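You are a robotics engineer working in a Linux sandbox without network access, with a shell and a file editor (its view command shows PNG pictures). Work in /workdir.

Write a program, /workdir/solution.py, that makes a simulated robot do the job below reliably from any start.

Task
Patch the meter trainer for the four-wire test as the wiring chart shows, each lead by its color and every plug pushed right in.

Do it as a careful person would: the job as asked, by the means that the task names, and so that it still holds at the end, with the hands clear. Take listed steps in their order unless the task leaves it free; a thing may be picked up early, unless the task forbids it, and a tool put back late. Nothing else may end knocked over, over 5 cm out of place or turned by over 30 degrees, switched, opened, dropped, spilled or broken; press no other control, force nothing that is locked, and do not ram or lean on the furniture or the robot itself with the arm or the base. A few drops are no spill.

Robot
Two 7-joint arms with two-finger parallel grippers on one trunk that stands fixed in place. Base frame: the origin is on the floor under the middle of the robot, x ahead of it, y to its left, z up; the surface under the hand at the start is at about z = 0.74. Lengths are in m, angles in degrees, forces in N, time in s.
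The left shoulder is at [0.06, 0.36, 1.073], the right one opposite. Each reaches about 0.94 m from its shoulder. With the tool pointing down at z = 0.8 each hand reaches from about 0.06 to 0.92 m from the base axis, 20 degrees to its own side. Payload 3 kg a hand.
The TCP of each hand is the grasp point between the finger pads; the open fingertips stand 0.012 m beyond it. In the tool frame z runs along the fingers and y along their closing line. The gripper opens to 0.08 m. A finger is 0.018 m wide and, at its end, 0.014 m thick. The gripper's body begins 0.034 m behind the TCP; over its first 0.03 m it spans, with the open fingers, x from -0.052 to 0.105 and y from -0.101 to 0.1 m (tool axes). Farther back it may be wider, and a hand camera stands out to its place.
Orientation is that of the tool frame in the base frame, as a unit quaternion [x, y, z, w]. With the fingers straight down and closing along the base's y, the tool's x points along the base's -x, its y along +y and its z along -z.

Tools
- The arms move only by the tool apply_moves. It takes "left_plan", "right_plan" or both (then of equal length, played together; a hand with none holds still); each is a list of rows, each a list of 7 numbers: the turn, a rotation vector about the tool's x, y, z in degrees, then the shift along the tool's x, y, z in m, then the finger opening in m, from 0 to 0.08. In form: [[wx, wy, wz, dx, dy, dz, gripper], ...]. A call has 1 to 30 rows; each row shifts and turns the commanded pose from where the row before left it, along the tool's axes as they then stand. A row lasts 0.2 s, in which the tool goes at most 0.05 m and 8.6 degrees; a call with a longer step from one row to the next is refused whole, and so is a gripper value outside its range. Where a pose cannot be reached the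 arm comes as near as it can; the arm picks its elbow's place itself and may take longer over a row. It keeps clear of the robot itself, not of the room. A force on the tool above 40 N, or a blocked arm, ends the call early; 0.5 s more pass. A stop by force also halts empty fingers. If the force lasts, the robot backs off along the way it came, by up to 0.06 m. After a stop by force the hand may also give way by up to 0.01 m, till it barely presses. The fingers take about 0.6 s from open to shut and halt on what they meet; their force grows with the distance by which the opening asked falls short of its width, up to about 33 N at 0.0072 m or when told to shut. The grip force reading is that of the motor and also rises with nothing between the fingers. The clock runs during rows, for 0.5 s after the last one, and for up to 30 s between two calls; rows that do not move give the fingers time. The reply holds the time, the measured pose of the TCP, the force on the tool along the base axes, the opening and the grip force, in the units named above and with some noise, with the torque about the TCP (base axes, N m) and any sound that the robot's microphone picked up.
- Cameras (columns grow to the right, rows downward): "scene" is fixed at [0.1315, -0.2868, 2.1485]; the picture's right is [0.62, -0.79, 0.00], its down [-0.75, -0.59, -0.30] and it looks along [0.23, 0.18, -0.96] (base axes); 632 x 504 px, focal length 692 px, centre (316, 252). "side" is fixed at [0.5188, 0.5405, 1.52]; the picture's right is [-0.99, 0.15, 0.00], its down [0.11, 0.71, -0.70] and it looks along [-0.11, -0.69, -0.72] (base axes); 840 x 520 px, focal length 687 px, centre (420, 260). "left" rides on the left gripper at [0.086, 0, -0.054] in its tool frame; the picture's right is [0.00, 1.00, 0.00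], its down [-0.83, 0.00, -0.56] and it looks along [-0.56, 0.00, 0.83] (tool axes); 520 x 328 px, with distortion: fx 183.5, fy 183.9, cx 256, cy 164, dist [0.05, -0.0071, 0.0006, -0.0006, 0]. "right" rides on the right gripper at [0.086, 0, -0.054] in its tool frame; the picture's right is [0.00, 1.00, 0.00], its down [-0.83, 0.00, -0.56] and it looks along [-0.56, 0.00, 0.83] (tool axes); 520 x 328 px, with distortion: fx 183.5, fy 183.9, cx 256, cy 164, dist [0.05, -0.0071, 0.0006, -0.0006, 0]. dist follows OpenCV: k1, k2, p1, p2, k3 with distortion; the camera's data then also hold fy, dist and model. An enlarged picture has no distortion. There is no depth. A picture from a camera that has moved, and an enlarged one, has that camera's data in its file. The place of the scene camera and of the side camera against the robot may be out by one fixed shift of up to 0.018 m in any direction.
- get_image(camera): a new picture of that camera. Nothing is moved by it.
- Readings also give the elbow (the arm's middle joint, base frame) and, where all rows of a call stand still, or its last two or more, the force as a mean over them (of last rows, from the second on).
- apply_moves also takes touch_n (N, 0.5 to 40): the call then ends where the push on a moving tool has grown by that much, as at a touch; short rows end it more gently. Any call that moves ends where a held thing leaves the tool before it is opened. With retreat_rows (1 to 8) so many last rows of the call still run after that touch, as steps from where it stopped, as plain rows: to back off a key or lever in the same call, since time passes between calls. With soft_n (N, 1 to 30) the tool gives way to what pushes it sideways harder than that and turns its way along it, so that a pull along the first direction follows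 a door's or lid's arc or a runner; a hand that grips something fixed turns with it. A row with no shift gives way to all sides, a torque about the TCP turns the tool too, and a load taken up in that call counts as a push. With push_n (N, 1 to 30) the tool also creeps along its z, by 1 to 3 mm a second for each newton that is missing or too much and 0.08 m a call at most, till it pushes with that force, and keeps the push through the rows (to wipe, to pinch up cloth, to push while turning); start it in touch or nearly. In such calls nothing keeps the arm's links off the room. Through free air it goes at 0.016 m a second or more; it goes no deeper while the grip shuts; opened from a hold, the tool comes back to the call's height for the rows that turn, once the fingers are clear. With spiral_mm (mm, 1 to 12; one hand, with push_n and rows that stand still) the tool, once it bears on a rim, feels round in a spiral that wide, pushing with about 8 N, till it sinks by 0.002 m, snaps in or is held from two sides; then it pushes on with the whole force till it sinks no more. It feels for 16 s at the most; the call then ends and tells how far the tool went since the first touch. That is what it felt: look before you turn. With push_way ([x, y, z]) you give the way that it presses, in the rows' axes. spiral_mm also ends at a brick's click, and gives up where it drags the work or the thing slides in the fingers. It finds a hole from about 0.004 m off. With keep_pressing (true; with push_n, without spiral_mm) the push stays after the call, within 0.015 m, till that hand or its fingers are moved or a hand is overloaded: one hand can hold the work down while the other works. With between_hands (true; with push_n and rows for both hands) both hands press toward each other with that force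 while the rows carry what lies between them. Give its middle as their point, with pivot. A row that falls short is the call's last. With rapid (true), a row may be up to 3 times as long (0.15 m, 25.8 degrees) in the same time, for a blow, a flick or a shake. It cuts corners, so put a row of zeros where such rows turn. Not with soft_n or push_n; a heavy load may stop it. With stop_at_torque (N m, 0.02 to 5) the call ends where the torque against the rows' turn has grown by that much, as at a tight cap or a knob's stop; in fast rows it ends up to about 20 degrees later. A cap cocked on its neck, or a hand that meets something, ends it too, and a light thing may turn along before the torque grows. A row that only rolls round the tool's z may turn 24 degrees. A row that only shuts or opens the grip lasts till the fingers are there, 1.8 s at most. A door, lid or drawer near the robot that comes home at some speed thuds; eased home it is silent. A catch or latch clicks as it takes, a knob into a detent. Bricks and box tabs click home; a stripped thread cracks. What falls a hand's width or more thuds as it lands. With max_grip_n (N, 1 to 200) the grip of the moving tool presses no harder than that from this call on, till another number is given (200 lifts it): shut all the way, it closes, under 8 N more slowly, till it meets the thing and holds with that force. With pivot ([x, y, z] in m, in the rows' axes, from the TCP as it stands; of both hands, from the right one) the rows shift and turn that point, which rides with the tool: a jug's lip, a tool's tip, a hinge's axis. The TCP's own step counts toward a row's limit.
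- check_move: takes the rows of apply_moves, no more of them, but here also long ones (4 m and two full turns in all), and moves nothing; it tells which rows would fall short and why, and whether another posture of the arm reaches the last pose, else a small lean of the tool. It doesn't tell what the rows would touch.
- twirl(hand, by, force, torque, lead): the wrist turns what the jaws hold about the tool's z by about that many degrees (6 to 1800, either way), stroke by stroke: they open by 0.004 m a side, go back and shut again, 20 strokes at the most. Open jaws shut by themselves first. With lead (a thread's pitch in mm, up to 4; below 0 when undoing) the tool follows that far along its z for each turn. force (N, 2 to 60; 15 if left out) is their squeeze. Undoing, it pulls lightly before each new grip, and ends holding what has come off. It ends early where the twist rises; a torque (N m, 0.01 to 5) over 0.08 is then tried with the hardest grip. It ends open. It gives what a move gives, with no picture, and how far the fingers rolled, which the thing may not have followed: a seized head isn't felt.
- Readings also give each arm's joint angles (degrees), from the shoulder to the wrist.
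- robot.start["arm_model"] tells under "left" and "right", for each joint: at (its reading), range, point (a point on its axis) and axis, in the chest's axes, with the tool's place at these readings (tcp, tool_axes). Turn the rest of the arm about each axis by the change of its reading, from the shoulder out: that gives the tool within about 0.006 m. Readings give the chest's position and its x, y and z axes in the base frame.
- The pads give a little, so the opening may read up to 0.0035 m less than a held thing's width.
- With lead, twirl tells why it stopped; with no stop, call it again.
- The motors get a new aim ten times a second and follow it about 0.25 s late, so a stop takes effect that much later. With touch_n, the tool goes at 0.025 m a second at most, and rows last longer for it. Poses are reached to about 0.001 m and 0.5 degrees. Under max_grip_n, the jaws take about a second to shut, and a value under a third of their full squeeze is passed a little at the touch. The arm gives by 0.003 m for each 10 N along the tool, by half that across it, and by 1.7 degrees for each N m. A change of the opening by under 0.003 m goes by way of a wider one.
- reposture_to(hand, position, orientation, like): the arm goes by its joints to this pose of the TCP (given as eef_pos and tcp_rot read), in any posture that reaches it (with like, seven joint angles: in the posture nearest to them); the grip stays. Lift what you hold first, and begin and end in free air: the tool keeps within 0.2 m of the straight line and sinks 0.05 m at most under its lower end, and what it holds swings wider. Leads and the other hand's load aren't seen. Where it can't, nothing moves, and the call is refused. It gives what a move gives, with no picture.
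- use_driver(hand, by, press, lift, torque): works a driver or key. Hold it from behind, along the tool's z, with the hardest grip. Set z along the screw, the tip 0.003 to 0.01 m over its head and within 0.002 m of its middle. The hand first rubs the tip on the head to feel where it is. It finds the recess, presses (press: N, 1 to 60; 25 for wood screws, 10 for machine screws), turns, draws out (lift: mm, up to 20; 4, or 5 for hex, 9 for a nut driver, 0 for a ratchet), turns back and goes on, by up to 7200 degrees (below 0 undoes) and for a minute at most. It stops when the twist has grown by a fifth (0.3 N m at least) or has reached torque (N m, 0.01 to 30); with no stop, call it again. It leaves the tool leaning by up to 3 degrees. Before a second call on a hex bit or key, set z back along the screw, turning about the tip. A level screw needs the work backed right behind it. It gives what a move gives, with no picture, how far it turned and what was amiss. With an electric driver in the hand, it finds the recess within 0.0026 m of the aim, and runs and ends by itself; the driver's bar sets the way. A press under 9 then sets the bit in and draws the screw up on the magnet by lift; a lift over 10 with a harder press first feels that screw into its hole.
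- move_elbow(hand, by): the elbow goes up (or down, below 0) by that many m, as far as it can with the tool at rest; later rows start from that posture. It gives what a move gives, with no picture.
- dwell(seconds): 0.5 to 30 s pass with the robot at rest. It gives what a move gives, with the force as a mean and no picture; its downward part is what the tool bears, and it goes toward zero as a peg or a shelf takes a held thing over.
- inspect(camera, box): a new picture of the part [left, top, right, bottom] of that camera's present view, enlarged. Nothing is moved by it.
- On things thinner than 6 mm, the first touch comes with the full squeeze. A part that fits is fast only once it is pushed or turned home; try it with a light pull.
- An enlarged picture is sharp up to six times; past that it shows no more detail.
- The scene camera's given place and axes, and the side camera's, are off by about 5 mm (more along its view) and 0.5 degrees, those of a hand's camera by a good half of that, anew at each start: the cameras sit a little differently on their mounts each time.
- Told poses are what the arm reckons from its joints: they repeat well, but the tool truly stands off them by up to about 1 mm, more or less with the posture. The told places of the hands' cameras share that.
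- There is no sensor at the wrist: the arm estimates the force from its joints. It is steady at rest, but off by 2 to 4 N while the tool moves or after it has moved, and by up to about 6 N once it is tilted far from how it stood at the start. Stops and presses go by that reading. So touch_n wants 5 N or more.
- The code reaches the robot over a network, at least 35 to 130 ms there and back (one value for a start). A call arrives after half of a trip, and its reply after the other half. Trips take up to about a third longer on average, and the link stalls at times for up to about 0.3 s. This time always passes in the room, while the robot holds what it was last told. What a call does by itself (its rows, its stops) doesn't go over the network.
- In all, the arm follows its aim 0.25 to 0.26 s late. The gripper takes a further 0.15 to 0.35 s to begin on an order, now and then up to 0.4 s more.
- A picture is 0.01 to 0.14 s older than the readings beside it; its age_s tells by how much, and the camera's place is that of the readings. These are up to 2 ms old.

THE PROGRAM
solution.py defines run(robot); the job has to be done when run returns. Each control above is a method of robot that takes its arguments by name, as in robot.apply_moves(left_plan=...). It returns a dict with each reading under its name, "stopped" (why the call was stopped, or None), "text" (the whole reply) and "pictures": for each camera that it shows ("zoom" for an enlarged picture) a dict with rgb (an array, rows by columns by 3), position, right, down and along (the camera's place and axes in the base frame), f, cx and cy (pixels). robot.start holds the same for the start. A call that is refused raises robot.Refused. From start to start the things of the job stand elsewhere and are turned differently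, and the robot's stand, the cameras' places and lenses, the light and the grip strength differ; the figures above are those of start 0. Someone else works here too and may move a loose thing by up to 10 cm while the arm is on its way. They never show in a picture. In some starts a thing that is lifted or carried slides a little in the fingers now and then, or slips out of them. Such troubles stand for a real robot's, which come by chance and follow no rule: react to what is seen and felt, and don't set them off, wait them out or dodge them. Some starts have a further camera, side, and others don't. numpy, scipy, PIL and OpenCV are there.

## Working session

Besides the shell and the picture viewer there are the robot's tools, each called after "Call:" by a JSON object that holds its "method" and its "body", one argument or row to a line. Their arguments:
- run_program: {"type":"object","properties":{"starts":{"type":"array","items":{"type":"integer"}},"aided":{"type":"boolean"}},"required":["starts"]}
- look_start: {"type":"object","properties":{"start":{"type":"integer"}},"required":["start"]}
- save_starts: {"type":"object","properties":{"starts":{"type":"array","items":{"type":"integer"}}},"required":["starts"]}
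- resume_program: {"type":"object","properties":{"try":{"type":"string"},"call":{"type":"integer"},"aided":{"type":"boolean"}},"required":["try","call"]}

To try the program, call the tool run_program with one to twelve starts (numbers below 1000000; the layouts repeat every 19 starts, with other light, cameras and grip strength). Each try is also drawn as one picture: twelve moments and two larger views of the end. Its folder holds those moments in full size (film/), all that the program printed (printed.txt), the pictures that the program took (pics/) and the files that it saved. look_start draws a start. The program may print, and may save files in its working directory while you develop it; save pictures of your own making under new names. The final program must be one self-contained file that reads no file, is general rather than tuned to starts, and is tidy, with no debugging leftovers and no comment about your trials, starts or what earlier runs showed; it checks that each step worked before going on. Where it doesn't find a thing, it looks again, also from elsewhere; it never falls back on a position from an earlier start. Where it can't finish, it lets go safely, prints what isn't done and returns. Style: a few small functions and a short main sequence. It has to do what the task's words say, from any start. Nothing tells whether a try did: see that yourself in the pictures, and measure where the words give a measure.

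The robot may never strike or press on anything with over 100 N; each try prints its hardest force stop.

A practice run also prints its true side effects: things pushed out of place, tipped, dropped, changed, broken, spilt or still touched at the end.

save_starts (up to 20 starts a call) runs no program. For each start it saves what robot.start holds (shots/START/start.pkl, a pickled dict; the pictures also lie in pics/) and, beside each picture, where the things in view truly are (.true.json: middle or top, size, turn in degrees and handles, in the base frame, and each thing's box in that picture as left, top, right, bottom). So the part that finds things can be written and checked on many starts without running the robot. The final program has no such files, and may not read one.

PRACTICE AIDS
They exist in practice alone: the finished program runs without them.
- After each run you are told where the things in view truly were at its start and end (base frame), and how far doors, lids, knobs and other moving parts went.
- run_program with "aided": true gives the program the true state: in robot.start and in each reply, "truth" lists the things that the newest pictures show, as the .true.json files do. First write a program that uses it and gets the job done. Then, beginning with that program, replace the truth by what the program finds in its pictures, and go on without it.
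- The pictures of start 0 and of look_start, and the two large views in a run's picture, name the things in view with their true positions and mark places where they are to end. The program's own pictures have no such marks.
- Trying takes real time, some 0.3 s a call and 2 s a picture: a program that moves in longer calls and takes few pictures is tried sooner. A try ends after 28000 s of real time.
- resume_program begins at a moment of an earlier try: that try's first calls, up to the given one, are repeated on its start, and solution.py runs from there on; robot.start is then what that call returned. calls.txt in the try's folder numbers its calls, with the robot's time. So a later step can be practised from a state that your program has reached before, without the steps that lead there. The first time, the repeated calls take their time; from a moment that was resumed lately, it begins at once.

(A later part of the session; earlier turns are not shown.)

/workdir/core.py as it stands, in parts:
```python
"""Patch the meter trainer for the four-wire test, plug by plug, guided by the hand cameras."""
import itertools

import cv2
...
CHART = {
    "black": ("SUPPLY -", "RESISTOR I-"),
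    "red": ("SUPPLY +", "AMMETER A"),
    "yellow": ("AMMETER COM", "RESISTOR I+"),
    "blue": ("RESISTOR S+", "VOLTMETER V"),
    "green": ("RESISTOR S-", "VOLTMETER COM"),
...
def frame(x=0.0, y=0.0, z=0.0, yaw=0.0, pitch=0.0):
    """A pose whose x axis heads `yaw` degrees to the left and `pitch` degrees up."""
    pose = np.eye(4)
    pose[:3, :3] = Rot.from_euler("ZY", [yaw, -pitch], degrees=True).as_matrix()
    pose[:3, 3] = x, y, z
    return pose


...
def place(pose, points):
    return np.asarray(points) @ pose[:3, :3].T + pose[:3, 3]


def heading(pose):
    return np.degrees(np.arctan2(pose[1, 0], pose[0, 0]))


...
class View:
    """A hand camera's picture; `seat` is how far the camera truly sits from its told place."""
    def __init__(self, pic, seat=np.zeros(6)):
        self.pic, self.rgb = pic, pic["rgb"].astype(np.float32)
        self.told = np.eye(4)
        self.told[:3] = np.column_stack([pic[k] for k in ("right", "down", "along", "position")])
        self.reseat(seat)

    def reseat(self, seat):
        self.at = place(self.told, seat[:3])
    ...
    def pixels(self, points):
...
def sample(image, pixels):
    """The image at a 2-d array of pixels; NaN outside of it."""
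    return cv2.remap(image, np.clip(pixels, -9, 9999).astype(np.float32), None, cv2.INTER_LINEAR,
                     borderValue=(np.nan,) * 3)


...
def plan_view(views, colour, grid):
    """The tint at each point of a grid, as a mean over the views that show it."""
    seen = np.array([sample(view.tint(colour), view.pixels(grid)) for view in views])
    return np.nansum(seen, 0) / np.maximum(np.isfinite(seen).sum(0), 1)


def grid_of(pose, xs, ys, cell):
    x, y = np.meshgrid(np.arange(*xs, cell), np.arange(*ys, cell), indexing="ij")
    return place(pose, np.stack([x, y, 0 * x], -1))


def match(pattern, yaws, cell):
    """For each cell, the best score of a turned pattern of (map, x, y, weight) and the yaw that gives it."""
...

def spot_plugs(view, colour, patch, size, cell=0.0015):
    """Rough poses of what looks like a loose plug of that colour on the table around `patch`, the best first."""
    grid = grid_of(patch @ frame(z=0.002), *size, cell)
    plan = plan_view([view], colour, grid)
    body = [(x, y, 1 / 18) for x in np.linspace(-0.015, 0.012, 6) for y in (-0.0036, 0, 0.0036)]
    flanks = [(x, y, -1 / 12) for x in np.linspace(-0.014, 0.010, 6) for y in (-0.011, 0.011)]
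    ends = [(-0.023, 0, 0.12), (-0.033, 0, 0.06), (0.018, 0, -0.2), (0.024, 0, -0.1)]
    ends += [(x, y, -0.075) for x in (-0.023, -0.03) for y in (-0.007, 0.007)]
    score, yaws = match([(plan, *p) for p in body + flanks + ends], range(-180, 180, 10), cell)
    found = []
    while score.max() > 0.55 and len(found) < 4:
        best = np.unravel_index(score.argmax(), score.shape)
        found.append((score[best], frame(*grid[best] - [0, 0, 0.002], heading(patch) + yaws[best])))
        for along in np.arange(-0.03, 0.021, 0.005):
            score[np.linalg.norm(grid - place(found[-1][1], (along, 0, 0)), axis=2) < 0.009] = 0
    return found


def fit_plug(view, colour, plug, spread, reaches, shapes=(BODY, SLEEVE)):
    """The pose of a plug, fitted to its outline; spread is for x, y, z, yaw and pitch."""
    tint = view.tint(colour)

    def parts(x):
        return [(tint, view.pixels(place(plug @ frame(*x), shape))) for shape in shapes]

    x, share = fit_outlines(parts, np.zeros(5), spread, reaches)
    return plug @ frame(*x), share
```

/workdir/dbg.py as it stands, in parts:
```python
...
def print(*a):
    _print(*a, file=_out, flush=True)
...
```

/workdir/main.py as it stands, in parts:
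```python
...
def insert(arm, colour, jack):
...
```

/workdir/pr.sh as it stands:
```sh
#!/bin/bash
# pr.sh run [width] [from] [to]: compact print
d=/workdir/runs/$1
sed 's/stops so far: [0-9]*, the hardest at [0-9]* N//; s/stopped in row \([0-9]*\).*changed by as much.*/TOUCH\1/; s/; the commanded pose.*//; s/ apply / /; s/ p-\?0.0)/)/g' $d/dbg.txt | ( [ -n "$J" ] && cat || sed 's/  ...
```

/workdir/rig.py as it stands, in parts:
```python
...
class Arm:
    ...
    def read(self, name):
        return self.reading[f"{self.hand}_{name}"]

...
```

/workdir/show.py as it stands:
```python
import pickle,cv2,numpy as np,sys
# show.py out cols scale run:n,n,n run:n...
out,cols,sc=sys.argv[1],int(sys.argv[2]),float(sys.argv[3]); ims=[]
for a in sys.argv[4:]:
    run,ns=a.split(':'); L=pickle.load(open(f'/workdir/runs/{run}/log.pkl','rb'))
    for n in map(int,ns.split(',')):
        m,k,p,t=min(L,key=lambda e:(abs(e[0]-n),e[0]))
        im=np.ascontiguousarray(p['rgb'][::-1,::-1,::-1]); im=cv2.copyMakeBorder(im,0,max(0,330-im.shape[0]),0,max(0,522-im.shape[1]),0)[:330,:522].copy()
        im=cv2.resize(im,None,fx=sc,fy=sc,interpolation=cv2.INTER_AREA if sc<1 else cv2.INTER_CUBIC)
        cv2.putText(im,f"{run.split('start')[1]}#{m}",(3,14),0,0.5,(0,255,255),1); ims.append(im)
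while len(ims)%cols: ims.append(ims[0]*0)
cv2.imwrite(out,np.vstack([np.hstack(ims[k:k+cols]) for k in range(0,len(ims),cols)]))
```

Call:
{"method": "run_program", "body": {
  "starts": [1,9,16,8,11,14],
  "aided": true
}}

```text
start 1: the program ran to its end; ended at 32 s after 28 calls; force stops 0; side effects: none; picture: runs/015_start1/film.png
truly, at the start (base frame, m): black patch lead middle [0.442, 0.007, 0.742]; black banana plug middle [0.561, 0.054, 0.746], turned -82.0 degrees; black banana plug middle [0.569, -0.006, 0.746], turned -82.0 degrees; red patch lead middle [0.408, -0.132, 0.743]; red banana plug middle [0.527, -0.179, 0.746], turned -126.0 degrees; red banana plug middle [0.492, -0.227, 0.746], turned -126.0 degrees; yellow patch lead middle [0.441, 0.216, 0.742]; yellow banana plug middle [0.558, 0.165, 0.746], turned -127.0 degrees; yellow banana plug middle [0.522, 0.117, 0.746], turned -127.0 degrees; blue patch lead middle [0.435, -0.284, 0.742]; blue banana plug middle [0.561, -0.265, 0.746], turned -95.0 degrees; blue banana plug middle [0.555, -0.325, 0.746], turned -95.0 degrees; green patch lead middle [0.379, -0.073, 0.743]; green banana plug middle [0.505, -0.05, 0.746], turned -93.0 degrees; green banana plug middle [0.501, -0.11, 0.746], turned -94.0 degrees; wiring chart middle [0.905, -0.049, 0.921], turned -79.0 degrees
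truly, at the end (base frame, m): black patch lead middle [0.442, 0.007, 0.742]; black banana plug middle [0.561, 0.054, 0.746], turned -82.0 degrees; black banana plug middle [0.569, -0.006, 0.746], turned -82.0 degrees; red patch lead middle [0.541, -0.333, 0.761]; red banana plug middle [0.533, -0.203, 0.746], turned -91.0 degrees; red banana plug middle [0.498, -0.227, 0.746], turned -76.0 degrees; yellow patch lead middle [0.441, 0.216, 0.742]; yellow banana plug middle [0.558, 0.165, 0.746], turned -127.0 degrees; yellow banana plug middle [0.522, 0.117, 0.746], turned -127.0 degrees; blue patch lead middle [0.435, -0.284, 0.742]; blue banana plug middle [0.561, -0.265, 0.746], turned -95.0 degrees; blue banana plug middle [0.555, -0.325, 0.746], turned -95.0 degrees; green patch lead middle [0.406, -0.488, 0.743]; green banana plug middle [0.524, -0.419, 0.746], turned -75.0 degrees; green banana plug middle [0.533, -0.525, 0.746], turned -90.0 degrees; feeder deck middle [0.68, 0.645, 0.759], turned -90.0 degrees

start 9: the program ran to its end; ended at 32 s after 28 calls; force stops 0; side effects: none; picture: runs/015_start9/film.png
truly, at the start (base frame, m): black patch lead middle [0.529, 0.057, 0.742]; black banana plug middle [0.652, 0.087, 0.746], turned -90.0 degrees; black banana plug middle [0.653, 0.027, 0.746], turned -90.0 degrees; red patch lead middle [0.483, -0.037, 0.742]; red banana plug middle [0.607, -0.06, 0.746], turned -108.0 degrees; red banana plug middle [0.585, -0.115, 0.746], turned -114.0 degrees; yellow patch lead middle [0.54, 0.232, 0.742]; yellow banana plug middle [0.663, 0.201, 0.746], turned -118.0 degrees; yellow banana plug middle [0.635, 0.148, 0.746], turned -118.0 degrees; blue patch lead middle [0.543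, -0.222, 0.742]; blue banana plug middle [0.667, -0.192, 0.746], turned -90.0 degrees; blue banana plug middle [0.667, -0.252, 0.746], turned -90.0 degrees; green patch lead middle [0.518, 0.027, 0.744]; green banana plug middle [0.642, 0.055, 0.746], turned -90.0 degrees; green banana plug middle [0.641, -0.005, 0.746], turned -91.0 degrees
truly, at the end (base frame, m): black patch lead middle [0.523, 0.057, 0.742]; black banana plug middle [0.652, 0.087, 0.746], turned -90.0 degrees; black banana plug middle [0.642, 0.027, 0.746], turned -90.0 degrees; red patch lead middle [0.483, -0.037, 0.742]; red banana plug middle [0.607, -0.06, 0.746], turned -108.0 degrees; red banana plug middle [0.585, -0.115, 0.746], turned -114.0 degrees; yellow patch lead middle [0.54, 0.232, 0.742]; yellow banana plug middle [0.663, 0.201, 0.746], turned -118.0 degrees; yellow banana plug middle [0.635, 0.148, 0.746], turned -118.0 degrees; blue patch lead middle [0.543, -0.222, 0.742]; blue banana plug middle [0.667, -0.192, 0.746], turned -90.0 degrees; blue banana plug middle [0.667, -0.252, 0.746], turned -90.0 degrees; green patch lead middle [0.492, -0.398, 0.744]; green banana plug middle [0.613, -0.375, 0.746], turned -105.0 degrees; green banana plug middle [0.609, -0.479, 0.746], turned -111.0 degrees

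start 16: the program ran to its end; ended at 33 s after 28 calls; force stops 1, the hardest at 40 N; side effects: none; picture: runs/015_start16/film.png
truly, at the start (base frame, m): black patch lead middle [0.406, 0.08, 0.745]; black banana plug middle [0.533, 0.069, 0.746], turned -108.0 degrees; black banana plug middle [0.513, 0.012, 0.746], turned -109.0 degrees; red patch lead middle [0.427, -0.239, 0.742]; red banana plug middle [0.539, -0.177, 0.746], turned -75.0 degrees; red banana plug middle [0.555, -0.235, 0.746], turned -75.0 degrees; yellow patch lead middle [0.474, 0.102, 0.742]; yellow banana plug middle [0.57, 0.189, 0.746], turned -63.0 degrees; yellow banana plug middle [0.595, 0.133, 0.746], turned -60.0 degrees; blue patch lead middle [0.495, -0.376, 0.742]; blue banana plug middle [0.611, -0.323, 0.746], turned -79.0 degrees; blue banana plug middle [0.623, -0.382, 0.746], turned -79.0 degrees; green patch lead middle [0.468, 0.008, 0.743]; green banana plug middle [0.591, 0.007, 0.746], turned -101.0 degrees; green banana plug middle [0.585, -0.049, 0.746], turned -106.0 degrees
truly, at the end (base frame, m): black patch lead middle [0.43, 0.065, 0.743]; black banana plug middle [0.534, 0.068, 0.746], turned -108.0 degrees; black banana plug middle [0.567, 0.053, 0.746], turned -85.0 degrees; red patch lead middle [0.427, -0.239, 0.742]; red banana plug middle [0.539, -0.177, 0.746], turned -75.0 degrees; red banana plug middle [0.555, -0.235, 0.746], turned -75.0 degrees; yellow patch lead middle [0.474, 0.102, 0.742]; yellow banana plug middle [0.57, 0.189, 0.746], turned -63.0 degrees; yellow banana plug middle [0.595, 0.133, 0.746], turned -60.0 degrees; blue patch lead middle [0.495, -0.374, 0.742]; blue banana plug middle [0.611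, -0.323, 0.746], turned -79.0 degrees; blue banana plug middle [0.623, -0.382, 0.746], turned -79.0 degrees; green patch lead middle [0.438, -0.469, 0.745]; green banana plug middle [0.547, -0.443, 0.746], turned -103.0 degrees; green banana plug middle [0.561, -0.465, 0.746], turned -62.0 degrees; feeder deck middle [0.73, 0.645, 0.759], turned -90.0 degrees

start 8: the program ran to its end; ended at 31 s after 28 calls; force stops 0; side effects: none; picture: runs/015_start8/film.png
truly, at the start (base frame, m): black patch lead middle [0.414, 0.114, 0.742]; black banana plug middle [0.538, 0.146, 0.746], turned -89.0 degrees; black banana plug middle [0.538, 0.086, 0.746], turned -89.0 degrees; red patch lead middle [0.375, -0.029, 0.743]; red banana plug middle [0.497, 0.007, 0.746], turned -88.0 degrees; red banana plug middle [0.5, -0.054, 0.746], turned -87.0 degrees; yellow patch lead middle [0.428, 0.324, 0.742]; yellow banana plug middle [0.548, 0.283, 0.746], turned -123.0 degrees; yellow banana plug middle [0.516, 0.232, 0.746], turned -123.0 degrees; blue patch lead middle [0.427, -0.241, 0.742]; blue banana plug middle [0.526, -0.162, 0.746], turned -65.0 degrees; blue banana plug middle [0.552, -0.216, 0.746], turned -65.0 degrees; green patch lead middle [0.452, 0.027, 0.742]; green banana plug middle [0.588, 0.053, 0.746], turned -92.0 degrees; green banana plug middle [0.562, -0.007, 0.746], turned -84.0 degrees; wiring chart middle [0.952, 0.077, 0.921], turned -106.0 degrees
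truly, at the end (base frame, m): black patch lead middle [0.414, 0.114, 0.742]; black banana plug middle [0.538, 0.146, 0.746], turned -89.0 degrees; black banana plug middle [0.538, 0.086, 0.746], turned -89.0 degrees; red patch lead middle [0.413, -0.015, 0.742]; red banana plug middle [0.553, -0.038, 0.746], turned -112.0 degrees; red banana plug middle [0.505, -0.062, 0.746], turned -90.0 degrees; yellow patch lead middle [0.428, 0.324, 0.742]; yellow banana plug middle [0.548, 0.283, 0.746], turned -123.0 degrees; yellow banana plug middle [0.516, 0.232, 0.746], turned -123.0 degrees; blue patch lead middle [0.427, -0.241, 0.742]; blue banana plug middle [0.526, -0.162, 0.746], turned -65.0 degrees; blue banana plug middle [0.552, -0.216, 0.746], turned -65.0 degrees; green patch lead middle [0.448, -0.393, 0.744]; green banana plug middle [0.579, -0.376, 0.746], turned -97.0 degrees; green banana plug middle [0.559, -0.459, 0.746], turned -104.0 degrees; feeder deck middle [0.73, 0.745, 0.759], turned -90.0 degrees

start 11: the program ran to its end; ended at 34 s after 28 calls; force stops 0; side effects: none; picture: runs/015_start11/film.png
truly, at the start (base frame, m): black patch lead middle [0.447, 0.128, 0.743]; black banana plug middle [0.579, 0.139, 0.746], turned -100.0 degrees; black banana plug middle [0.559, 0.075, 0.746], turned -95.0 degrees; red patch lead middle [0.551, -0.15, 0.742]; red banana plug middle [0.643, -0.066, 0.746], turned -56.0 degrees; red banana plug middle [0.677, -0.116, 0.746], turned -56.0 degrees; yellow patch lead middle [0.475, 0.227, 0.742]; yellow banana plug middle [0.583, 0.294, 0.746], turned -71.0 degrees; yellow banana plug middle [0.603, 0.237, 0.746], turned -71.0 degrees; blue patch lead middle [0.474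, -0.29, 0.742]; blue banana plug middle [0.57, -0.206, 0.746], turned -63.0 degrees; blue banana plug middle [0.598, -0.26, 0.746], turned -63.0 degrees; green patch lead middle [0.521, 0.07, 0.742]; green banana plug middle [0.639, 0.102, 0.746], turned -94.0 degrees; green banana plug middle [0.65, 0.042, 0.746], turned -89.0 degrees; wiring chart middle [0.955, -0.068, 0.921], turned -91.0 degrees
truly, at the end (base frame, m): black patch lead middle [0.467, 0.113, 0.76]; black banana plug middle [0.578, 0.151, 0.746], turned -72.0 degrees; black banana plug middle [0.59, 0.138, 0.746], turned -43.0 degrees; red patch lead middle [0.551, -0.15, 0.742]; red banana plug middle [0.643, -0.066, 0.746], turned -56.0 degrees; red banana plug middle [0.677, -0.116, 0.746], turned -56.0 degrees; yellow patch lead middle [0.475, 0.227, 0.742]; yellow banana plug middle [0.583, 0.294, 0.746], turned -71.0 degrees; yellow banana plug middle [0.603, 0.237, 0.746], turned -71.0 degrees; blue patch lead middle [0.474, -0.29, 0.742]; blue banana plug middle [0.57, -0.206, 0.746], turned -63.0 degrees; blue banana plug middle [0.598, -0.26, 0.746], turned -63.0 degrees; green patch lead middle [0.504, -0.389, 0.743]; green banana plug middle [0.622, -0.336, 0.746], turned -86.0 degrees; green banana plug middle [0.631, -0.439, 0.746], turned -99.0 degrees; wiring chart middle [0.955, -0.068, 0.921], turned -91.0 degrees

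start 14: the program ran to its end; ended at 33 s after 28 calls; force stops 0; side effects: none; picture: runs/015_start14/film.png
truly, at the start (base frame, m): black patch lead middle [0.521, 0.114, 0.742]; black banana plug middle [0.647, 0.099, 0.746], turned -110.0 degrees; black banana plug middle [0.626, 0.043, 0.746], turned -110.0 degrees; red patch lead middle [0.504, -0.168, 0.742]; red banana plug middle [0.603, -0.087, 0.746], turned -64.0 degrees; red banana plug middle [0.629, -0.141, 0.746], turned -64.0 degrees; yellow patch lead middle [0.54, 0.202, 0.742]; yellow banana plug middle [0.665, 0.228, 0.746], turned -92.0 degrees; yellow banana plug middle [0.663, 0.168, 0.746], turned -92.0 degrees; blue patch lead middle [0.577, -0.272, 0.742]; blue banana plug middle [0.698, -0.232, 0.746], turned -85.0 degrees; blue banana plug middle [0.703, -0.292, 0.746], turned -85.0 degrees; green patch lead middle [0.587, -0.037, 0.742]; green banana plug middle [0.697, 0.028, 0.746], turned -73.0 degrees; green banana plug middle [0.714, -0.03, 0.746], turned -73.0 degrees
truly, at the end (base frame, m): black patch lead middle [0.521, 0.114, 0.742]; black banana plug middle [0.647, 0.099, 0.746], turned -110.0 degrees; black banana plug middle [0.626, 0.043, 0.746], turned -110.0 degrees; red patch lead middle [0.504, -0.168, 0.742]; red banana plug middle [0.603, -0.087, 0.746], turned -64.0 degrees; red banana plug middle [0.629, -0.141, 0.746], turned -64.0 degrees; yellow patch lead middle [0.54, 0.202, 0.742]; yellow banana plug middle [0.665, 0.228, 0.746], turned -92.0 degrees; yellow banana plug middle [0.663, 0.168, 0.746], turned -92.0 degrees; blue patch lead middle [0.577, -0.272, 0.742]; blue banana plug middle [0.698, -0.232, 0.746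], turned -85.0 degrees; blue banana plug middle [0.703, -0.292, 0.746], turned -85.0 degrees; green patch lead middle [0.551, -0.455, 0.742]; green banana plug middle [0.669, -0.459, 0.746], turned -110.0 degrees; green banana plug middle [0.67, -0.525, 0.746], turned -110.0 degrees
```

```bash
cd /workdir; python3 - <<'E'
import pickle
L=pickle.load(open('runs/015_start1/log.pkl','rb'))
print([(n,k['camera'][0],p['rgb'].shape[0]) for n,k,p,t in L])
E
./pr.sh 015_start16 150 8; python3 show.py tmp/a.png 4 0.72 015_start1:9,16,19,26 015_start16:9,16,19,26 015_start11:9,16,19,26 015_start8:9,16,19,26
```

```text
[(2, 'l', 327), (3, 'l', 328), (5, 'r', 327), (6, 'r', 328), (9, 'r', 328), (10, 'r', 327), (11, 'r', 327), (16, 'r', 328), (18, 's', 504), (19, 'r', 328), (21, 'r', 328), (26, 'r', 328), (27, 'r', 327), (28, 'r', 327)]
   #8 t9 r [0.496, -0.1265, 1.0456] F[-0.3, 1.1, -0.9] w0.0802  
bend 0.8 0.205 90
   #13 t13 r [0.3857, 0.0216, 0.7656] F[-0.8, 1.0, -0.3] w0.022  
   #14 t15 r [0.3849, 0.0205, 0.7523] F[-1.4, -1.3, 3.2] w0.022 {'touch_n': 6}  | stopped in row 4 (right hand): the force on the tool passed its limi
   #15 t16 r [0.3848, 0.0205, 0.7524] F[-0.9, -0.2, 1.3] w0.0027  
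   #17 t19 r [0.5455, -0.0123, 1.0329] F[-1.2, 1.0, 0.5] w0.0027  
   #20 t24 r [0.5712, -0.4867, 0.9559] F[-1.5, -1.3, 0.5] w0.0027  
   #22 t27 r [0.3694, -0.4856, 0.7563] F[0.5, 0.9, 1.1] w0.0027  
   #23 t29 r [0.3694, -0.4857, 0.7564] F[0.3, 0.9, 1.1] w0.0217  
   #24 t30 r [0.369, -0.4864, 0.856] F[0.6, 0.7, -0.9] w0.0217  
   #25 t33 r [0.4959, -0.1278, 1.0474] F[0.0, 0.3, 0.0] w0.0217  
```

View /workdir/tmp/a.png

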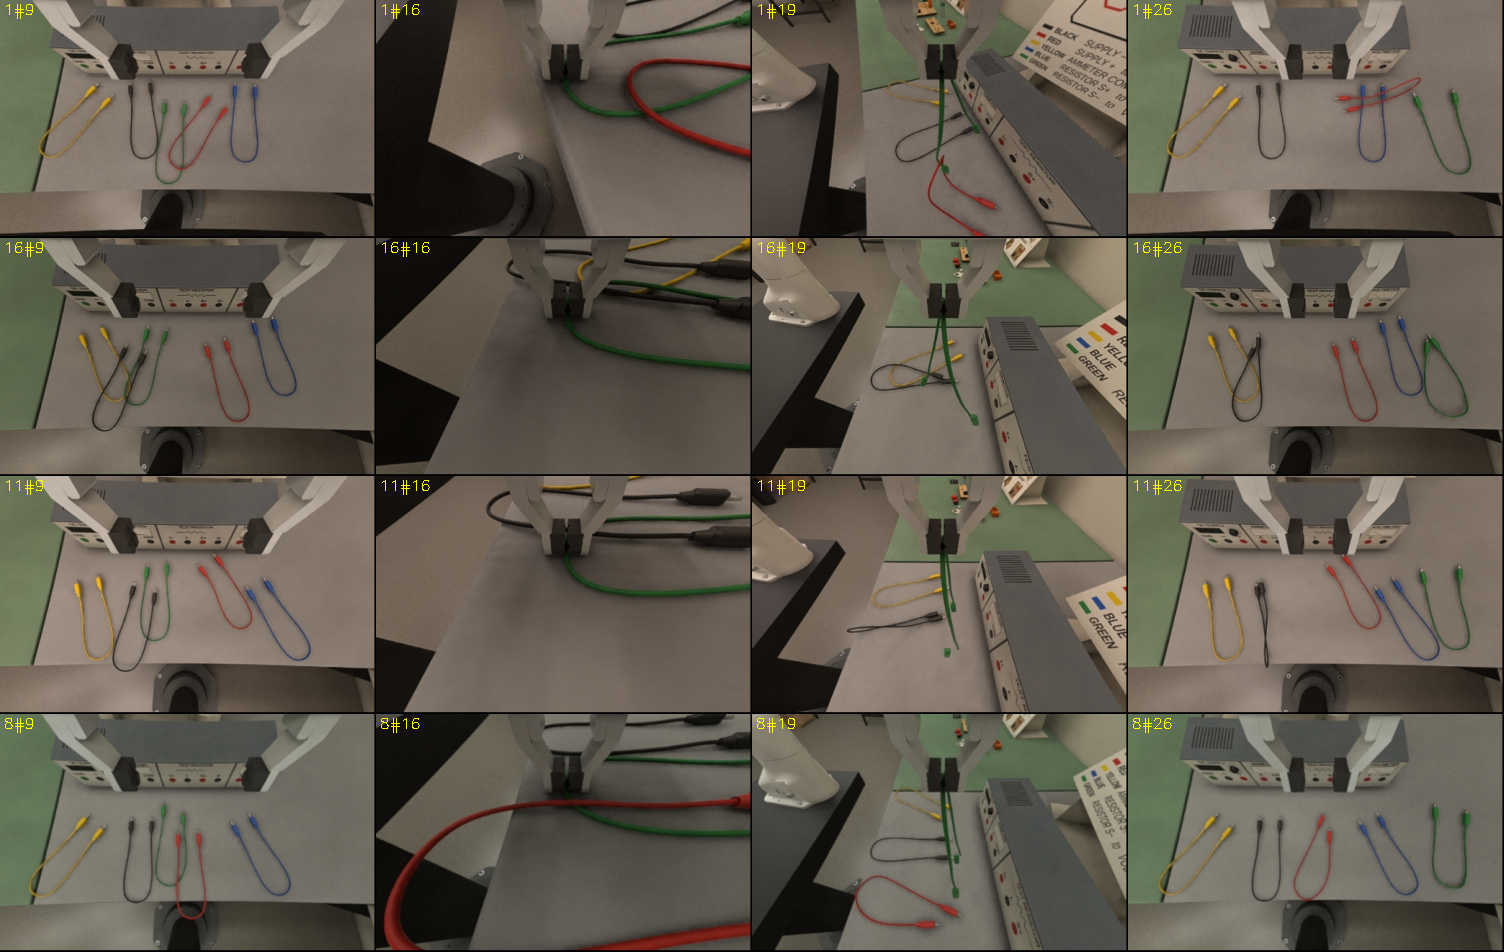

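```bash
cd /workdir; python3 - <<'E'
import re
s=open('core.py').read()
a=s.index('def spot_plugs'); b=s.index('def fit_plug')
s=s[:a]+'''def spot_plugs(views, colour, grid, cell):
    """Scores and rough poses of what looks like a loose plug of that colour on the grid, the best first."""
    plan = plan_view(views, colour, grid + [0, 0, 0.002])
    body = [(x, y, 1 / 18) for x in np.linspace(-0.015, 0.012, 6) for y in (-0.0036, 0, 0.0036)]
    flanks = [(x, y, -1 / 16) for x in np.linspace(-0.014, 0.010, 6) for y in (-0.011, 0.011)]
    ends = [(-0.023, 0, 0.12), (-0.033, 0, 0.06), (0.019, 0, -0.2), (0.024, 0, -0.2), (0.03, 0, -0.1)]
    ends += [(x, y, -0.075) for x in (-0.023, -0.03) for y in (-0.007, 0.007)]
    score, yaws = match([(plan, *p) for p in body + flanks + ends], range(-180, 180, 10), cell)
    found = []
    while score.max() > 0.5 and len(found) < 5:
        best = np.unravel_index(score.argmax(), score.shape)
        way = grid[1, 0] - grid[0, 0]
        found.append((score[best], frame(*grid[best], np.degrees(np.arctan2(way[1], way[0])) + yaws[best])))
        for along in np.arange(-0.03, 0.021, 0.005):
            score[np.linalg.norm(grid - place(found[-1][1], (along, 0, 0)), axis=2) < 0.009] = 0
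    return found


'''+s[b:]
s=s.replace('''        self.reseat(seat)

    def reseat''','''        self.tint = functools.cache(self.tint)
        self.reseat(seat)

    def reseat''').replace("import itertools\n","import functools\nimport itertools\n")
open('core.py','w').write(s)
E
cat > tmp/o2.py <<'E'
import sys,pickle,time,re; sys.path.insert(0,'/workdir')
from core import *
LAY=pickle.load(open('tmp/lay.pkl','rb'))
for n in (1,8,9,11,14,16):
    L=pickle.load(open(f'runs/015_start{n}/log.pkl','rb')); D={e[0]:e for e in L}
    x,y,_=LAY[n]; table=frame(x,y,0.746)
    mount=None
    for ks in ((10,11),(27,28)):
        views=[View(D[k][2]) for k in ks]
        T={}
        for k in ks:
            t=D[k][3]; t=t['things'] if isinstance(t,dict) else t
            for o in t: T[o['name'],tuple(o['centre'])]=o
        grid=grid_of(table,(-0.34,-0.003),(-0.8,0.16),0.0015)
        t0=time.time(); out=[]
        for c in CHART:
            P=[np.array(k[1]) for k in T if k[0]==c+' banana plug']
            out.append(c[:2]+' '+' '.join(('%.2f'%s if min(np.linalg.norm(p[:3,3]-q) for q in P)<0.012 else '(%.2f)'%s) for s,p in spot_plugs(views,c,grid,0.0015)))
        print(n,ks[0],' | '.join(out),'%.1fs'%(time.time()-t0))
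E
python3 tmp/o2.py; python3 show.py tmp/a.png 3 0.95 015_start1:27,28 015_start16:10,27 015_start11:27 015_start9:10
```

```text
1 10 bl 1.04 (1.03) 1.03 (1.01) (0.99) | re 1.16 1.13 (0.53) (0.52) (0.51) | ye 1.14 1.11 (0.78) (0.68) (0.56) | bl 1.17 1.15 (0.67) (0.66) (0.63) | gr 1.15 1.14 (0.51) (0.50) 1.9s
1 27 bl (1.07) 1.06 1.03 (1.01) (1.01) | re 1.18 1.12 (0.63) (0.59) (0.57) | ye 1.13 1.11 (0.81) (0.69) (0.58) | bl 1.14 0.92 (0.67) (0.64) (0.61) | gr 1.11 1.03 (0.65) (0.62) (0.62) 1.9s
8 10 bl (1.14) 1.04 1.03 (1.02) (1.00) | re 1.15 1.15 (0.57) (0.57) (0.52) | ye 1.17 1.16 (0.81) (0.69) (0.53) | bl 1.15 1.15 (0.63) (0.62) (0.58) | gr 1.16 1.11 (0.53) 2.0s
8 27 bl (1.14) 1.05 1.02 (1.01) (0.95) | re 1.18 1.15 (0.51) | ye 1.17 1.15 (0.79) (0.68) (0.65) | bl 1.16 1.15 (0.62) (0.60) (0.58) | gr 1.12 1.04 (0.67) (0.66) (0.64) 1.8s
9 10 bl 1.00 0.99 (0.96) (0.94) (0.80) | re 1.16 1.13 (0.54) (0.53) (0.53) | ye 1.17 1.15 (0.62) (0.61) (0.61) | bl 1.18 1.18 (0.69) (0.67) (0.67) | gr 1.17 1.17 (0.61) (0.59) (0.58) 1.9s
9 27 bl 1.01 1.00 (0.94) (0.91) (0.80) | re 1.17 1.13 (0.55) (0.55) (0.54) | ye 1.16 1.14 (0.64) (0.62) (0.60) | bl 1.18 1.18 (0.68) (0.67) (0.66) | gr 1.14 1.08 (0.76) (0.72) (0.71) 1.9s
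11 10 bl 1.03 0.99 (0.94) (0.93) (0.91) | re 1.18 1.16 (0.54) (0.53) (0.51) | ye 1.18 1.18 (0.58) (0.58) (0.57) | bl 1.17 1.16 (0.63) (0.62) (0.60) | gr 1.16 1.15 (0.50) 1.7s
11 27 bl (0.97) (0.95) (0.93) (0.88) (0.84) | re 1.18 1.15 (0.56) (0.52) (0.52) | ye 1.18 1.18 (0.58) (0.58) (0.56) | bl 1.18 1.17 (0.63) (0.63) (0.62) | gr 1.14 1.14 (0.64) (0.62) (0.55) 1.8s
14 10 bl (1.15) 1.08 1.03 (0.97) (0.90) | re 1.16 1.15 (0.62) (0.62) (0.56) | ye 1.18 1.14 (0.70) (0.67) (0.67) | bl 1.16 1.15 (0.69) (0.68) (0.65) | gr 1.13 1.09 (0.51) 1.7s
14 27 bl (1.14) 1.05 1.04 (0.97) (0.95) | re 1.14 1.13 (0.60) (0.59) (0.58) | ye 1.17 1.16 (0.72) (0.70) (0.69) | bl 1.17 1.17 (0.71) (0.68) (0.65) | gr 1.17 1.15 (0.67) (0.65) (0.64) 1.9s
16 10 bl (0.96) 0.96 (0.96) (0.81) (0.80) | re 1.15 1.12 (0.62) (0.56) (0.54) | ye 1.18 1.17 (0.61) (0.57) (0.56) | bl 1.18 1.18 (0.70) (0.66) (0.63) | gr 1.17 1.10 (0.54) 1.8s
16 27 bl (0.98) (0.96) 0.89 0.89 (0.78) | re 1.16 1.11 (0.62) (0.54) (0.53) | ye 1.18 1.18 (0.61) (0.56) (0.56) | bl 1.18 1.18 (0.74) (0.66) (0.65) | gr 1.14 1.01 (0.71) (0.63) (0.63) 1.8s
```

View /workdir/tmp/a.png

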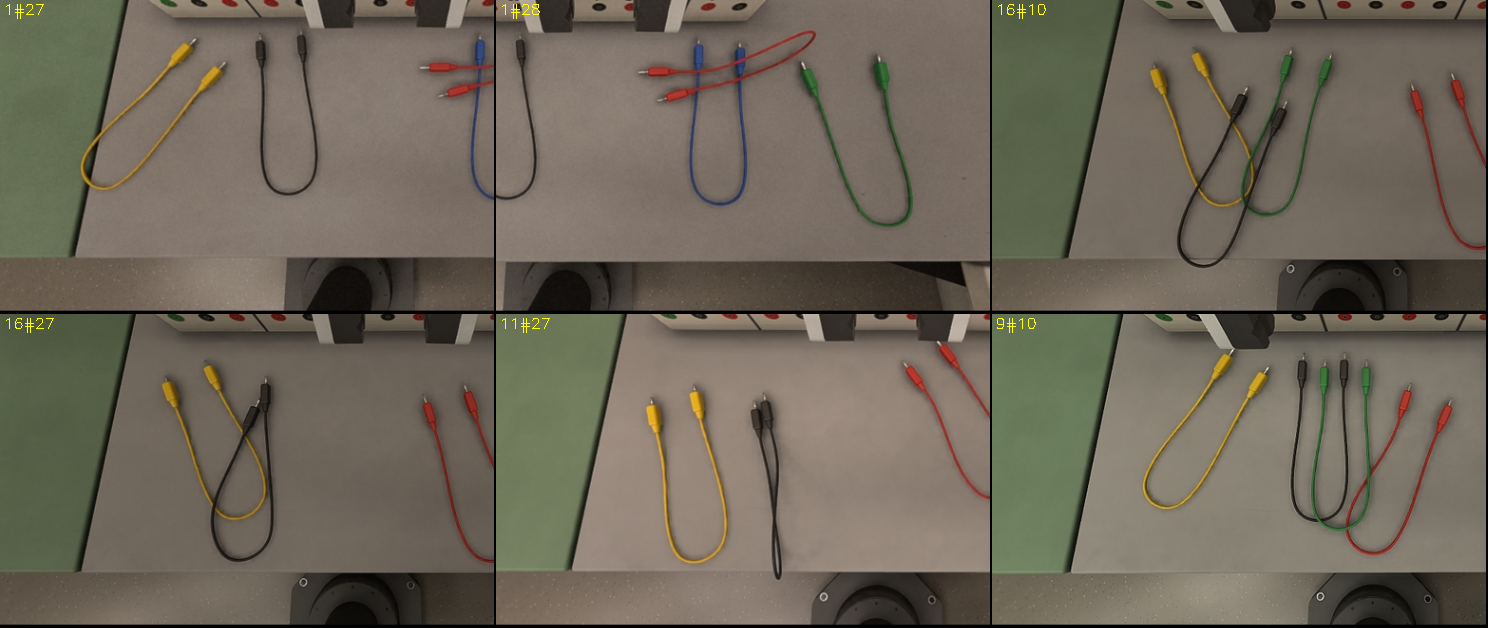

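```bash
cd /workdir; cat > tmp/o3.py <<'E'
import sys,pickle,time,re; sys.path.insert(0,'/workdir')
from core import *
LAY=pickle.load(open('tmp/lay.pkl','rb')); ims=[]
for n,ks in ((1,(27,28)),(8,(10,11)),(11,(27,28)),(16,(10,11))):
    L=pickle.load(open(f'runs/015_start{n}/log.pkl','rb')); D={e[0]:e for e in L}
    x,y,_=LAY[n]; table=frame(x,y,0.746)
    views=[View(D[k][2]) for k in ks]
    grid=grid_of(table,(-0.34,-0.003),(-0.8,0.16),0.0015)
    im=cv2.cvtColor((255*plan_view(views,'black',grid)).astype(np.uint8),cv2.COLOR_GRAY2BGR)
    for s,p in spot_plugs(views,'black',grid,0.0015):
        i,j=np.unravel_index(np.linalg.norm(grid-p[:3,3],axis=2).argmin(),grid.shape[:2]); cv2.circle(im,(int(j),int(i)),12,(0,0,255),1)
    ims.append(im[::-1,::-1])
cv2.imwrite('tmp/a.png',np.vstack([np.hstack(ims[:2]),np.hstack(ims[2:])]))
E
python3 tmp/o3.py
```

```text
(no output)
```

View /workdir/tmp/a.png

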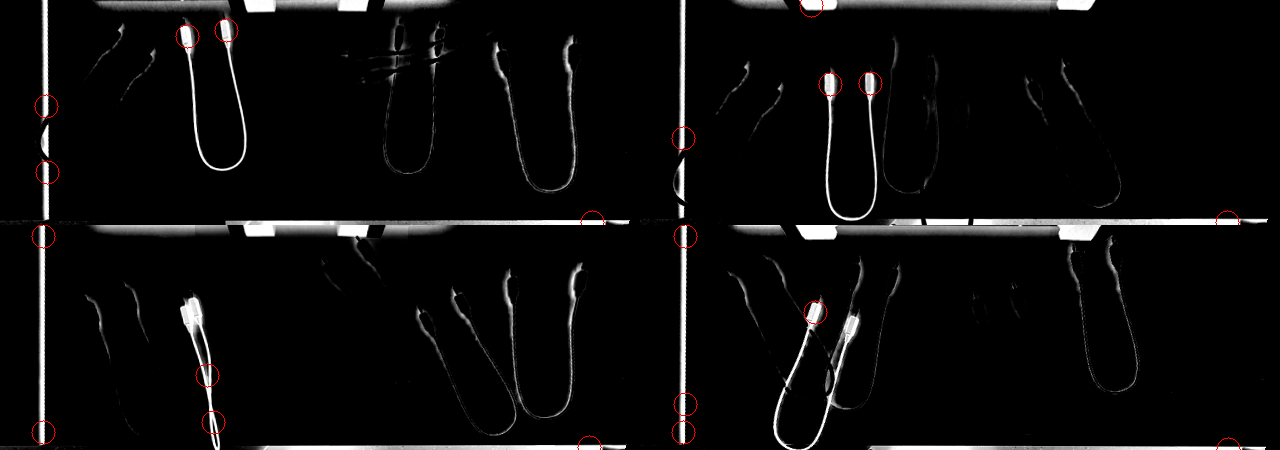

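```bash
cd /workdir; python3 - <<'E'
s=open('core.py').read()
a=s.index('def spot_plugs'); b=s.index('def fit_plug')
s=s[:a]+'''def spot_plugs(views, colour, patch, xs, ys, cell):
    """Scores and rough poses of what looks like a loose plug of that colour on a patch of table, the best first."""
    rim = round(0.05 / cell)
    grid = grid_of(patch, *np.add([xs, ys], [-0.05, 0.05]), cell)
    plan = plan_view(views, colour, grid + [0, 0, 0.002]) ** (2 if colour == "black" else 1)
    body = [(x, y, 1 / 18) for x in np.linspace(-0.015, 0.011, 6) for y in (-0.004, 0, 0.004)]
    flanks = [(x, y, -1 / 18) for x in np.linspace(-0.014, 0.010, 6) for y in (-0.011, 0.011)]
    front = [(x, y, -0.04) for x in (0.018, 0.023, 0.028, 0.036, 0.045) for y in (-0.004, 0, 0.004)]
    tail = [(-0.022, 0, 0.15), (-0.032, 0, 0.1)] + [(x, y, -0.04) for x in (-0.027, -0.034, -0.042) for y in (-0.005, 0.005)]
    score, yaws = match([(plan, *p) for p in body + flanks + front + tail], range(-180, 180, 10), cell)
    grid, score, yaws = (a[rim:-rim, rim:-rim] for a in (grid, score, yaws))
    found = []
    while score.max() > 0.55 and len(found) < 5:
        best = np.unravel_index(score.argmax(), score.shape)
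        found.append((score[best], frame(*grid[best], heading(patch) + yaws[best])))
        for along in np.arange(-0.03, 0.021, 0.005):
            score[np.linalg.norm(grid - place(found[-1][1], (along, 0, 0)), axis=2) < 0.009] = 0
    return found


'''+s[b:]
open('core.py','w').write(s)
s=open('tmp/o2.py').read().replace("spot_plugs(views,c,grid,0.0015)","spot_plugs(views,c,table,(-0.3,-0.015),(-0.75,0.13),0.0015)")
open('tmp/o2.py','w').write(s)
E
python3 tmp/o2.py
```

```text
1 10 bl 1.06 (0.94) (0.78) (0.77) (0.69) | re 1.15 1.15 | ye 1.16 1.13 (0.78) (0.71) (0.66) | bl 1.20 1.16 (0.62) (0.57) (0.57) | gr 1.14 1.06 0.55 1.9s
1 27 bl 1.13 1.08 (0.77) (0.75) (0.71) | re 1.24 1.18 (0.62) (0.58) (0.55) | ye 1.17 1.15 (0.74) (0.72) (0.67) | bl 1.17 0.85 (0.62) (0.57) (0.56) | gr 1.15 1.09 (0.62) 0.58 (0.58) 2.1s
8 10 bl 1.10 0.97 (0.72) (0.64) (0.63) | re 1.16 1.14 | ye 1.23 1.22 (0.81) (0.73) 0.57 | bl 1.18 1.17 (0.65) (0.59) (0.58) | gr 1.17 1.09 1.9s
8 27 bl 1.12 0.94 (0.78) (0.78) (0.71) | re 1.20 1.18 | ye 1.23 1.21 (0.81) (0.73) (0.64) | bl 1.18 1.18 (0.64) (0.61) (0.58) | gr 1.18 1.10 (0.64) (0.63) (0.62) 2.0s
9 10 bl 1.04 1.03 (0.81) (0.79) (0.75) | re 1.23 1.12 (0.55) | ye 1.21 1.18 (0.67) (0.61) (0.59) | bl 1.24 1.24 (0.63) (0.62) (0.62) | gr 1.20 1.20 (0.61) (0.58) (0.55) 1.9s
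9 27 bl 1.06 1.05 (0.83) (0.82) (0.73) | re 1.24 1.11 (0.58) (0.55) | ye 1.21 1.17 (0.69) (0.61) (0.59) | bl 1.23 1.23 (0.65) (0.63) (0.60) | gr 1.20 (0.94) (0.70) (0.69) (0.67) 2.0s
11 10 bl 1.13 0.94 (0.73) (0.71) (0.67) | re 1.24 1.22 (0.61) 0.57 | ye 1.24 1.24 (0.58) (0.57) | bl 1.22 1.20 (0.67) (0.61) (0.61) | gr 1.16 1.13 1.8s
11 27 bl (0.83) 0.82 0.79 (0.73) (0.72) | re 1.24 1.22 (0.63) | ye 1.24 1.24 (0.57) (0.56) (0.55) | bl 1.24 1.21 (0.66) (0.64) (0.62) | gr 1.20 1.17 (0.62) (0.57) (0.57) 2.0s
14 10 bl 1.11 0.96 (0.80) (0.78) (0.76) | re 1.17 1.16 (0.63) (0.58) (0.55) | ye 1.25 1.21 (0.65) (0.63) (0.60) | bl 1.21 1.16 (0.63) (0.60) 0.59 | gr 1.21 1.17 2.1s
14 27 bl 1.11 0.94 (0.83) (0.79) (0.76) | re 1.15 1.15 (0.63) (0.56) | ye 1.23 1.22 (0.67) (0.62) (0.61) | bl 1.21 1.19 (0.65) 0.62 (0.61) | gr 1.23 1.20 (0.63) (0.63) (0.62) 2.1s
16 10 bl 1.12 0.95 (0.80) (0.77) (0.69) | re 1.23 1.17 0.61 (0.59) (0.55) | ye 1.23 1.23 (0.58) (0.56) (0.55) | bl 1.25 1.24 (0.61) (0.60) (0.59) | gr 1.23 1.16 (0.55) 2.1s
16 27 bl 1.01 0.89 (0.80) (0.76) (0.68) | re 1.21 1.17 (0.60) 0.56 | ye 1.24 1.23 (0.60) (0.57) (0.56) | bl 1.25 1.25 (0.67) (0.60) (0.58) | gr 1.17 1.05 (0.80) (0.62) (0.62) 2.1s
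```

```bash
cd /workdir; cat > tmp/o3.py <<'E'
import sys,pickle,time,re; sys.path.insert(0,'/workdir')
from core import *
LAY=pickle.load(open('tmp/lay.pkl','rb')); ims=[]
for n,ks,c,ys in ((1,(10,11),'black',(-0.25,-0.05)),(8,(10,11),'black',(-0.25,-0.05)),(11,(27,28),'black',(-0.25,-0.05)),(9,(27,28),'green',(-0.8,-0.6))):
    L=pickle.load(open(f'runs/015_start{n}/log.pkl','rb')); D={e[0]:e for e in L}
    x,y,_=LAY[n]; table=frame(x,y,0.746)
    views=[View(D[k][2]) for k in ks]
    grid=grid_of(table,(-0.2,-0.003),ys,0.0006)
    im=cv2.cvtColor((255*plan_view(views,c,grid)).astype(np.uint8),cv2.COLOR_GRAY2BGR)
    rgb=np.nanmean([sample(v.rgb,v.pixels(grid)) for v in views],0)[...,::-1]; rgb=np.nan_to_num(rgb*1.5).clip(0,255).astype(np.uint8).copy()
    for s,p in spot_plugs(views,c,table,(-0.3,-0.015),(-0.75,0.13),0.0015)[:3]:
        ij=[np.unravel_index(np.linalg.norm(grid-q,axis=2).argmin(),grid.shape[:2])[::-1] for q in place(p,[(-0.017,0,0),(0.027,0,0)])]
        cv2.arrowedLine(im,tuple(map(int,ij[0])),tuple(map(int,ij[1])),(0,0,255),1)
    ims.append(np.vstack([im[::-1,::-1][:328,:333],rgb[::-1,::-1][:328,:333]]))
cv2.imwrite('tmp/a.png',np.hstack(ims))
E
python3 tmp/o3.py 2>/dev/null
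```

```text
(no output)
```

View /workdir/tmp/a.png

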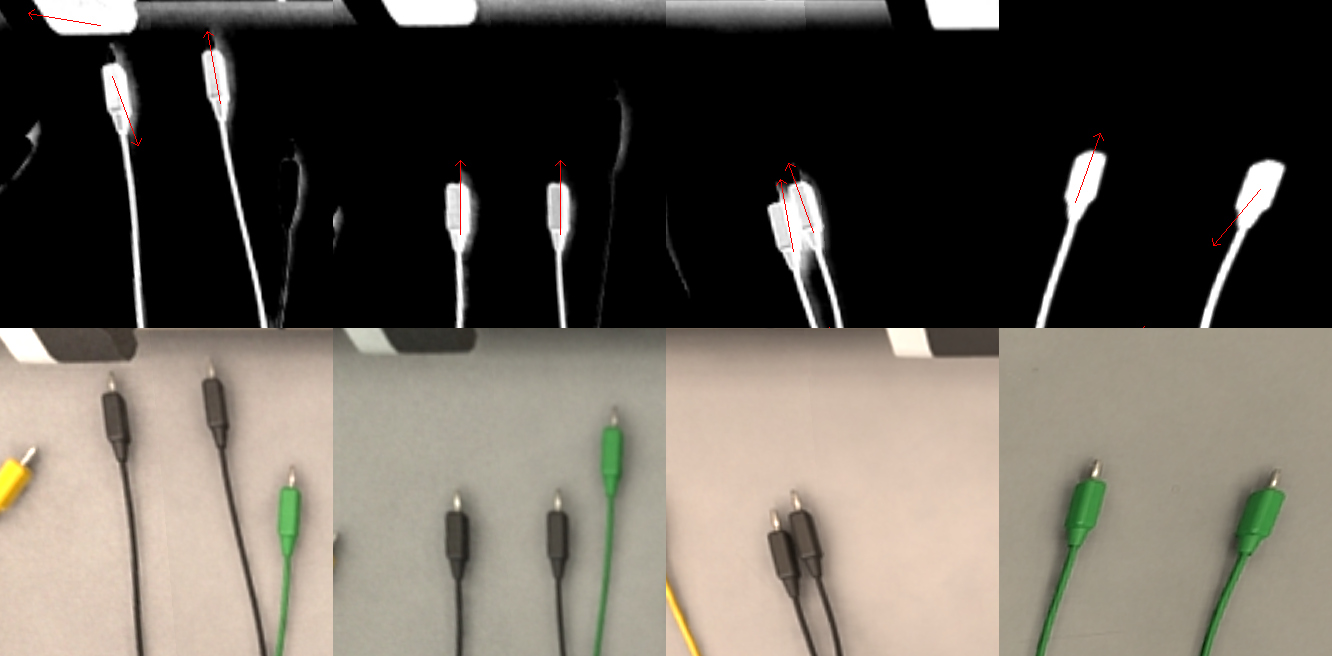

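```bash
cd /workdir; python3 - <<'E'
s=open('core.py').read()
a=s.index('    plan = plan_view(views, colour, grid + [0, 0, 0.002])'); b=s.index('    grid, score, yaws = (a[rim')
s=s[:a]+'''    plan = np.clip(2.5 * plan_view(views, colour, grid + [0, 0, 0.002]) - 0.85, 0, 1)
    near = cv2.dilate(plan, np.ones((2 * round(0.003 / cell) + 1,) * 2))
    body = [(plan, x, y, 1 / 18) for x in np.linspace(-0.015, 0.011, 6) for y in (-0.004, 0, 0.004)]
    flanks = [(plan, x, y, -1 / 18) for x in np.linspace(-0.014, 0.010, 6) for y in (-0.011, 0.011)]
    front = [(plan, 0.018, 0, -0.1)] + [(near, x, 0, -0.12) for x in (0.023, 0.029, 0.036)]
    tail = [(plan, -0.022, 0, 0.1)] + [(near, x, 0, 0.07) for x in (-0.032, -0.04, -0.048)]
    waist = [(plan, x, y, -0.05) for x in (-0.027, -0.034, -0.042) for y in (-0.005, 0.005)]
    score, yaws = match(body + flanks + front + tail + waist, range(-180, 180, 10), cell)
'''+s[b:]
open('core.py','w').write(s)
E
python3 tmp/o2.py | cut -c1-150
```

```text
1 10 bl 1.30 1.15 (0.95) (0.82) (0.81) | re 1.31 1.31 (0.67) (0.64) (0.63) | ye 1.31 1.30 (0.95) (0.86) (0.71) | bl 1.31 1.31 (0.72) (0.69) (0.64) | g
1 27 bl 1.30 1.28 (0.96) (0.87) (0.83) | re 1.31 1.31 (0.72) (0.70) (0.64) | ye 1.31 1.29 (0.94) (0.83) (0.72) | bl 1.29 1.05 (0.71) (0.66) (0.64) | g
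8 10 bl 1.31 1.31 (0.81) (0.76) (0.74) | re 1.28 1.27 (0.57) | ye 1.31 1.31 (0.93) (0.85) (0.71) | bl 1.31 1.31 (0.74) (0.73) (0.71) | gr 1.31 1.29 (0
8 27 bl 1.31 1.31 (0.89) (0.85) (0.84) | re 1.31 1.30 (0.60) (0.60) (0.57) | ye 1.31 1.31 (0.91) (0.85) (0.65) | bl 1.31 1.31 (0.73) (0.73) (0.69) | g
9 10 bl 1.29 1.29 (0.83) (0.83) (0.80) | re 1.31 1.30 (0.68) (0.65) (0.64) | ye 1.31 1.31 (0.76) (0.75) (0.72) | bl 1.31 1.31 (0.71) (0.71) (0.71) | g
9 27 bl 1.31 1.31 (0.87) (0.83) (0.83) | re 1.31 1.31 (0.67) (0.66) (0.63) | ye 1.31 1.31 (0.75) (0.73) (0.71) | bl 1.31 1.31 (0.72) (0.72) (0.71) | g
11 10 bl 1.31 1.27 (0.81) (0.78) (0.76) | re 1.31 1.31 (0.67) (0.65) (0.65) | ye 1.31 1.31 (0.71) (0.69) (0.67) | bl 1.31 1.31 (0.77) (0.72) (0.71) | 
11 27 bl (1.07) 1.00 0.94 (0.85) (0.81) | re 1.31 1.31 (0.68) (0.67) (0.66) | ye 1.31 1.31 (0.70) (0.68) (0.66) | bl 1.31 1.31 (0.79) (0.72) (0.71) | 
14 10 bl 1.30 1.23 (0.83) (0.82) (0.77) | re 1.31 1.31 (0.71) (0.68) (0.66) | ye 1.31 1.31 (0.77) (0.73) (0.72) | bl 1.31 1.27 (0.72) (0.70) (0.69) | 
14 27 bl 1.28 1.23 (0.81) (0.79) (0.79) | re 1.31 1.30 (0.70) (0.66) (0.65) | ye 1.31 1.31 (0.76) (0.74) (0.71) | bl 1.31 1.29 (0.74) (0.69) (0.68) | 
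16 10 bl 1.30 1.23 (0.83) (0.81) (0.77) | re 1.31 1.30 (0.69) (0.68) (0.67) | ye 1.31 1.31 (0.71) (0.67) (0.66) | bl 1.31 1.31 (0.72) (0.72) (0.68) | 
16 27 bl 1.14 1.05 (0.82) (0.79) (0.77) | re 1.31 1.31 (0.70) (0.66) (0.66) | ye 1.31 1.31 (0.72) (0.71) (0.68) | bl 1.31 1.31 (0.75) (0.72) (0.71) | 
```

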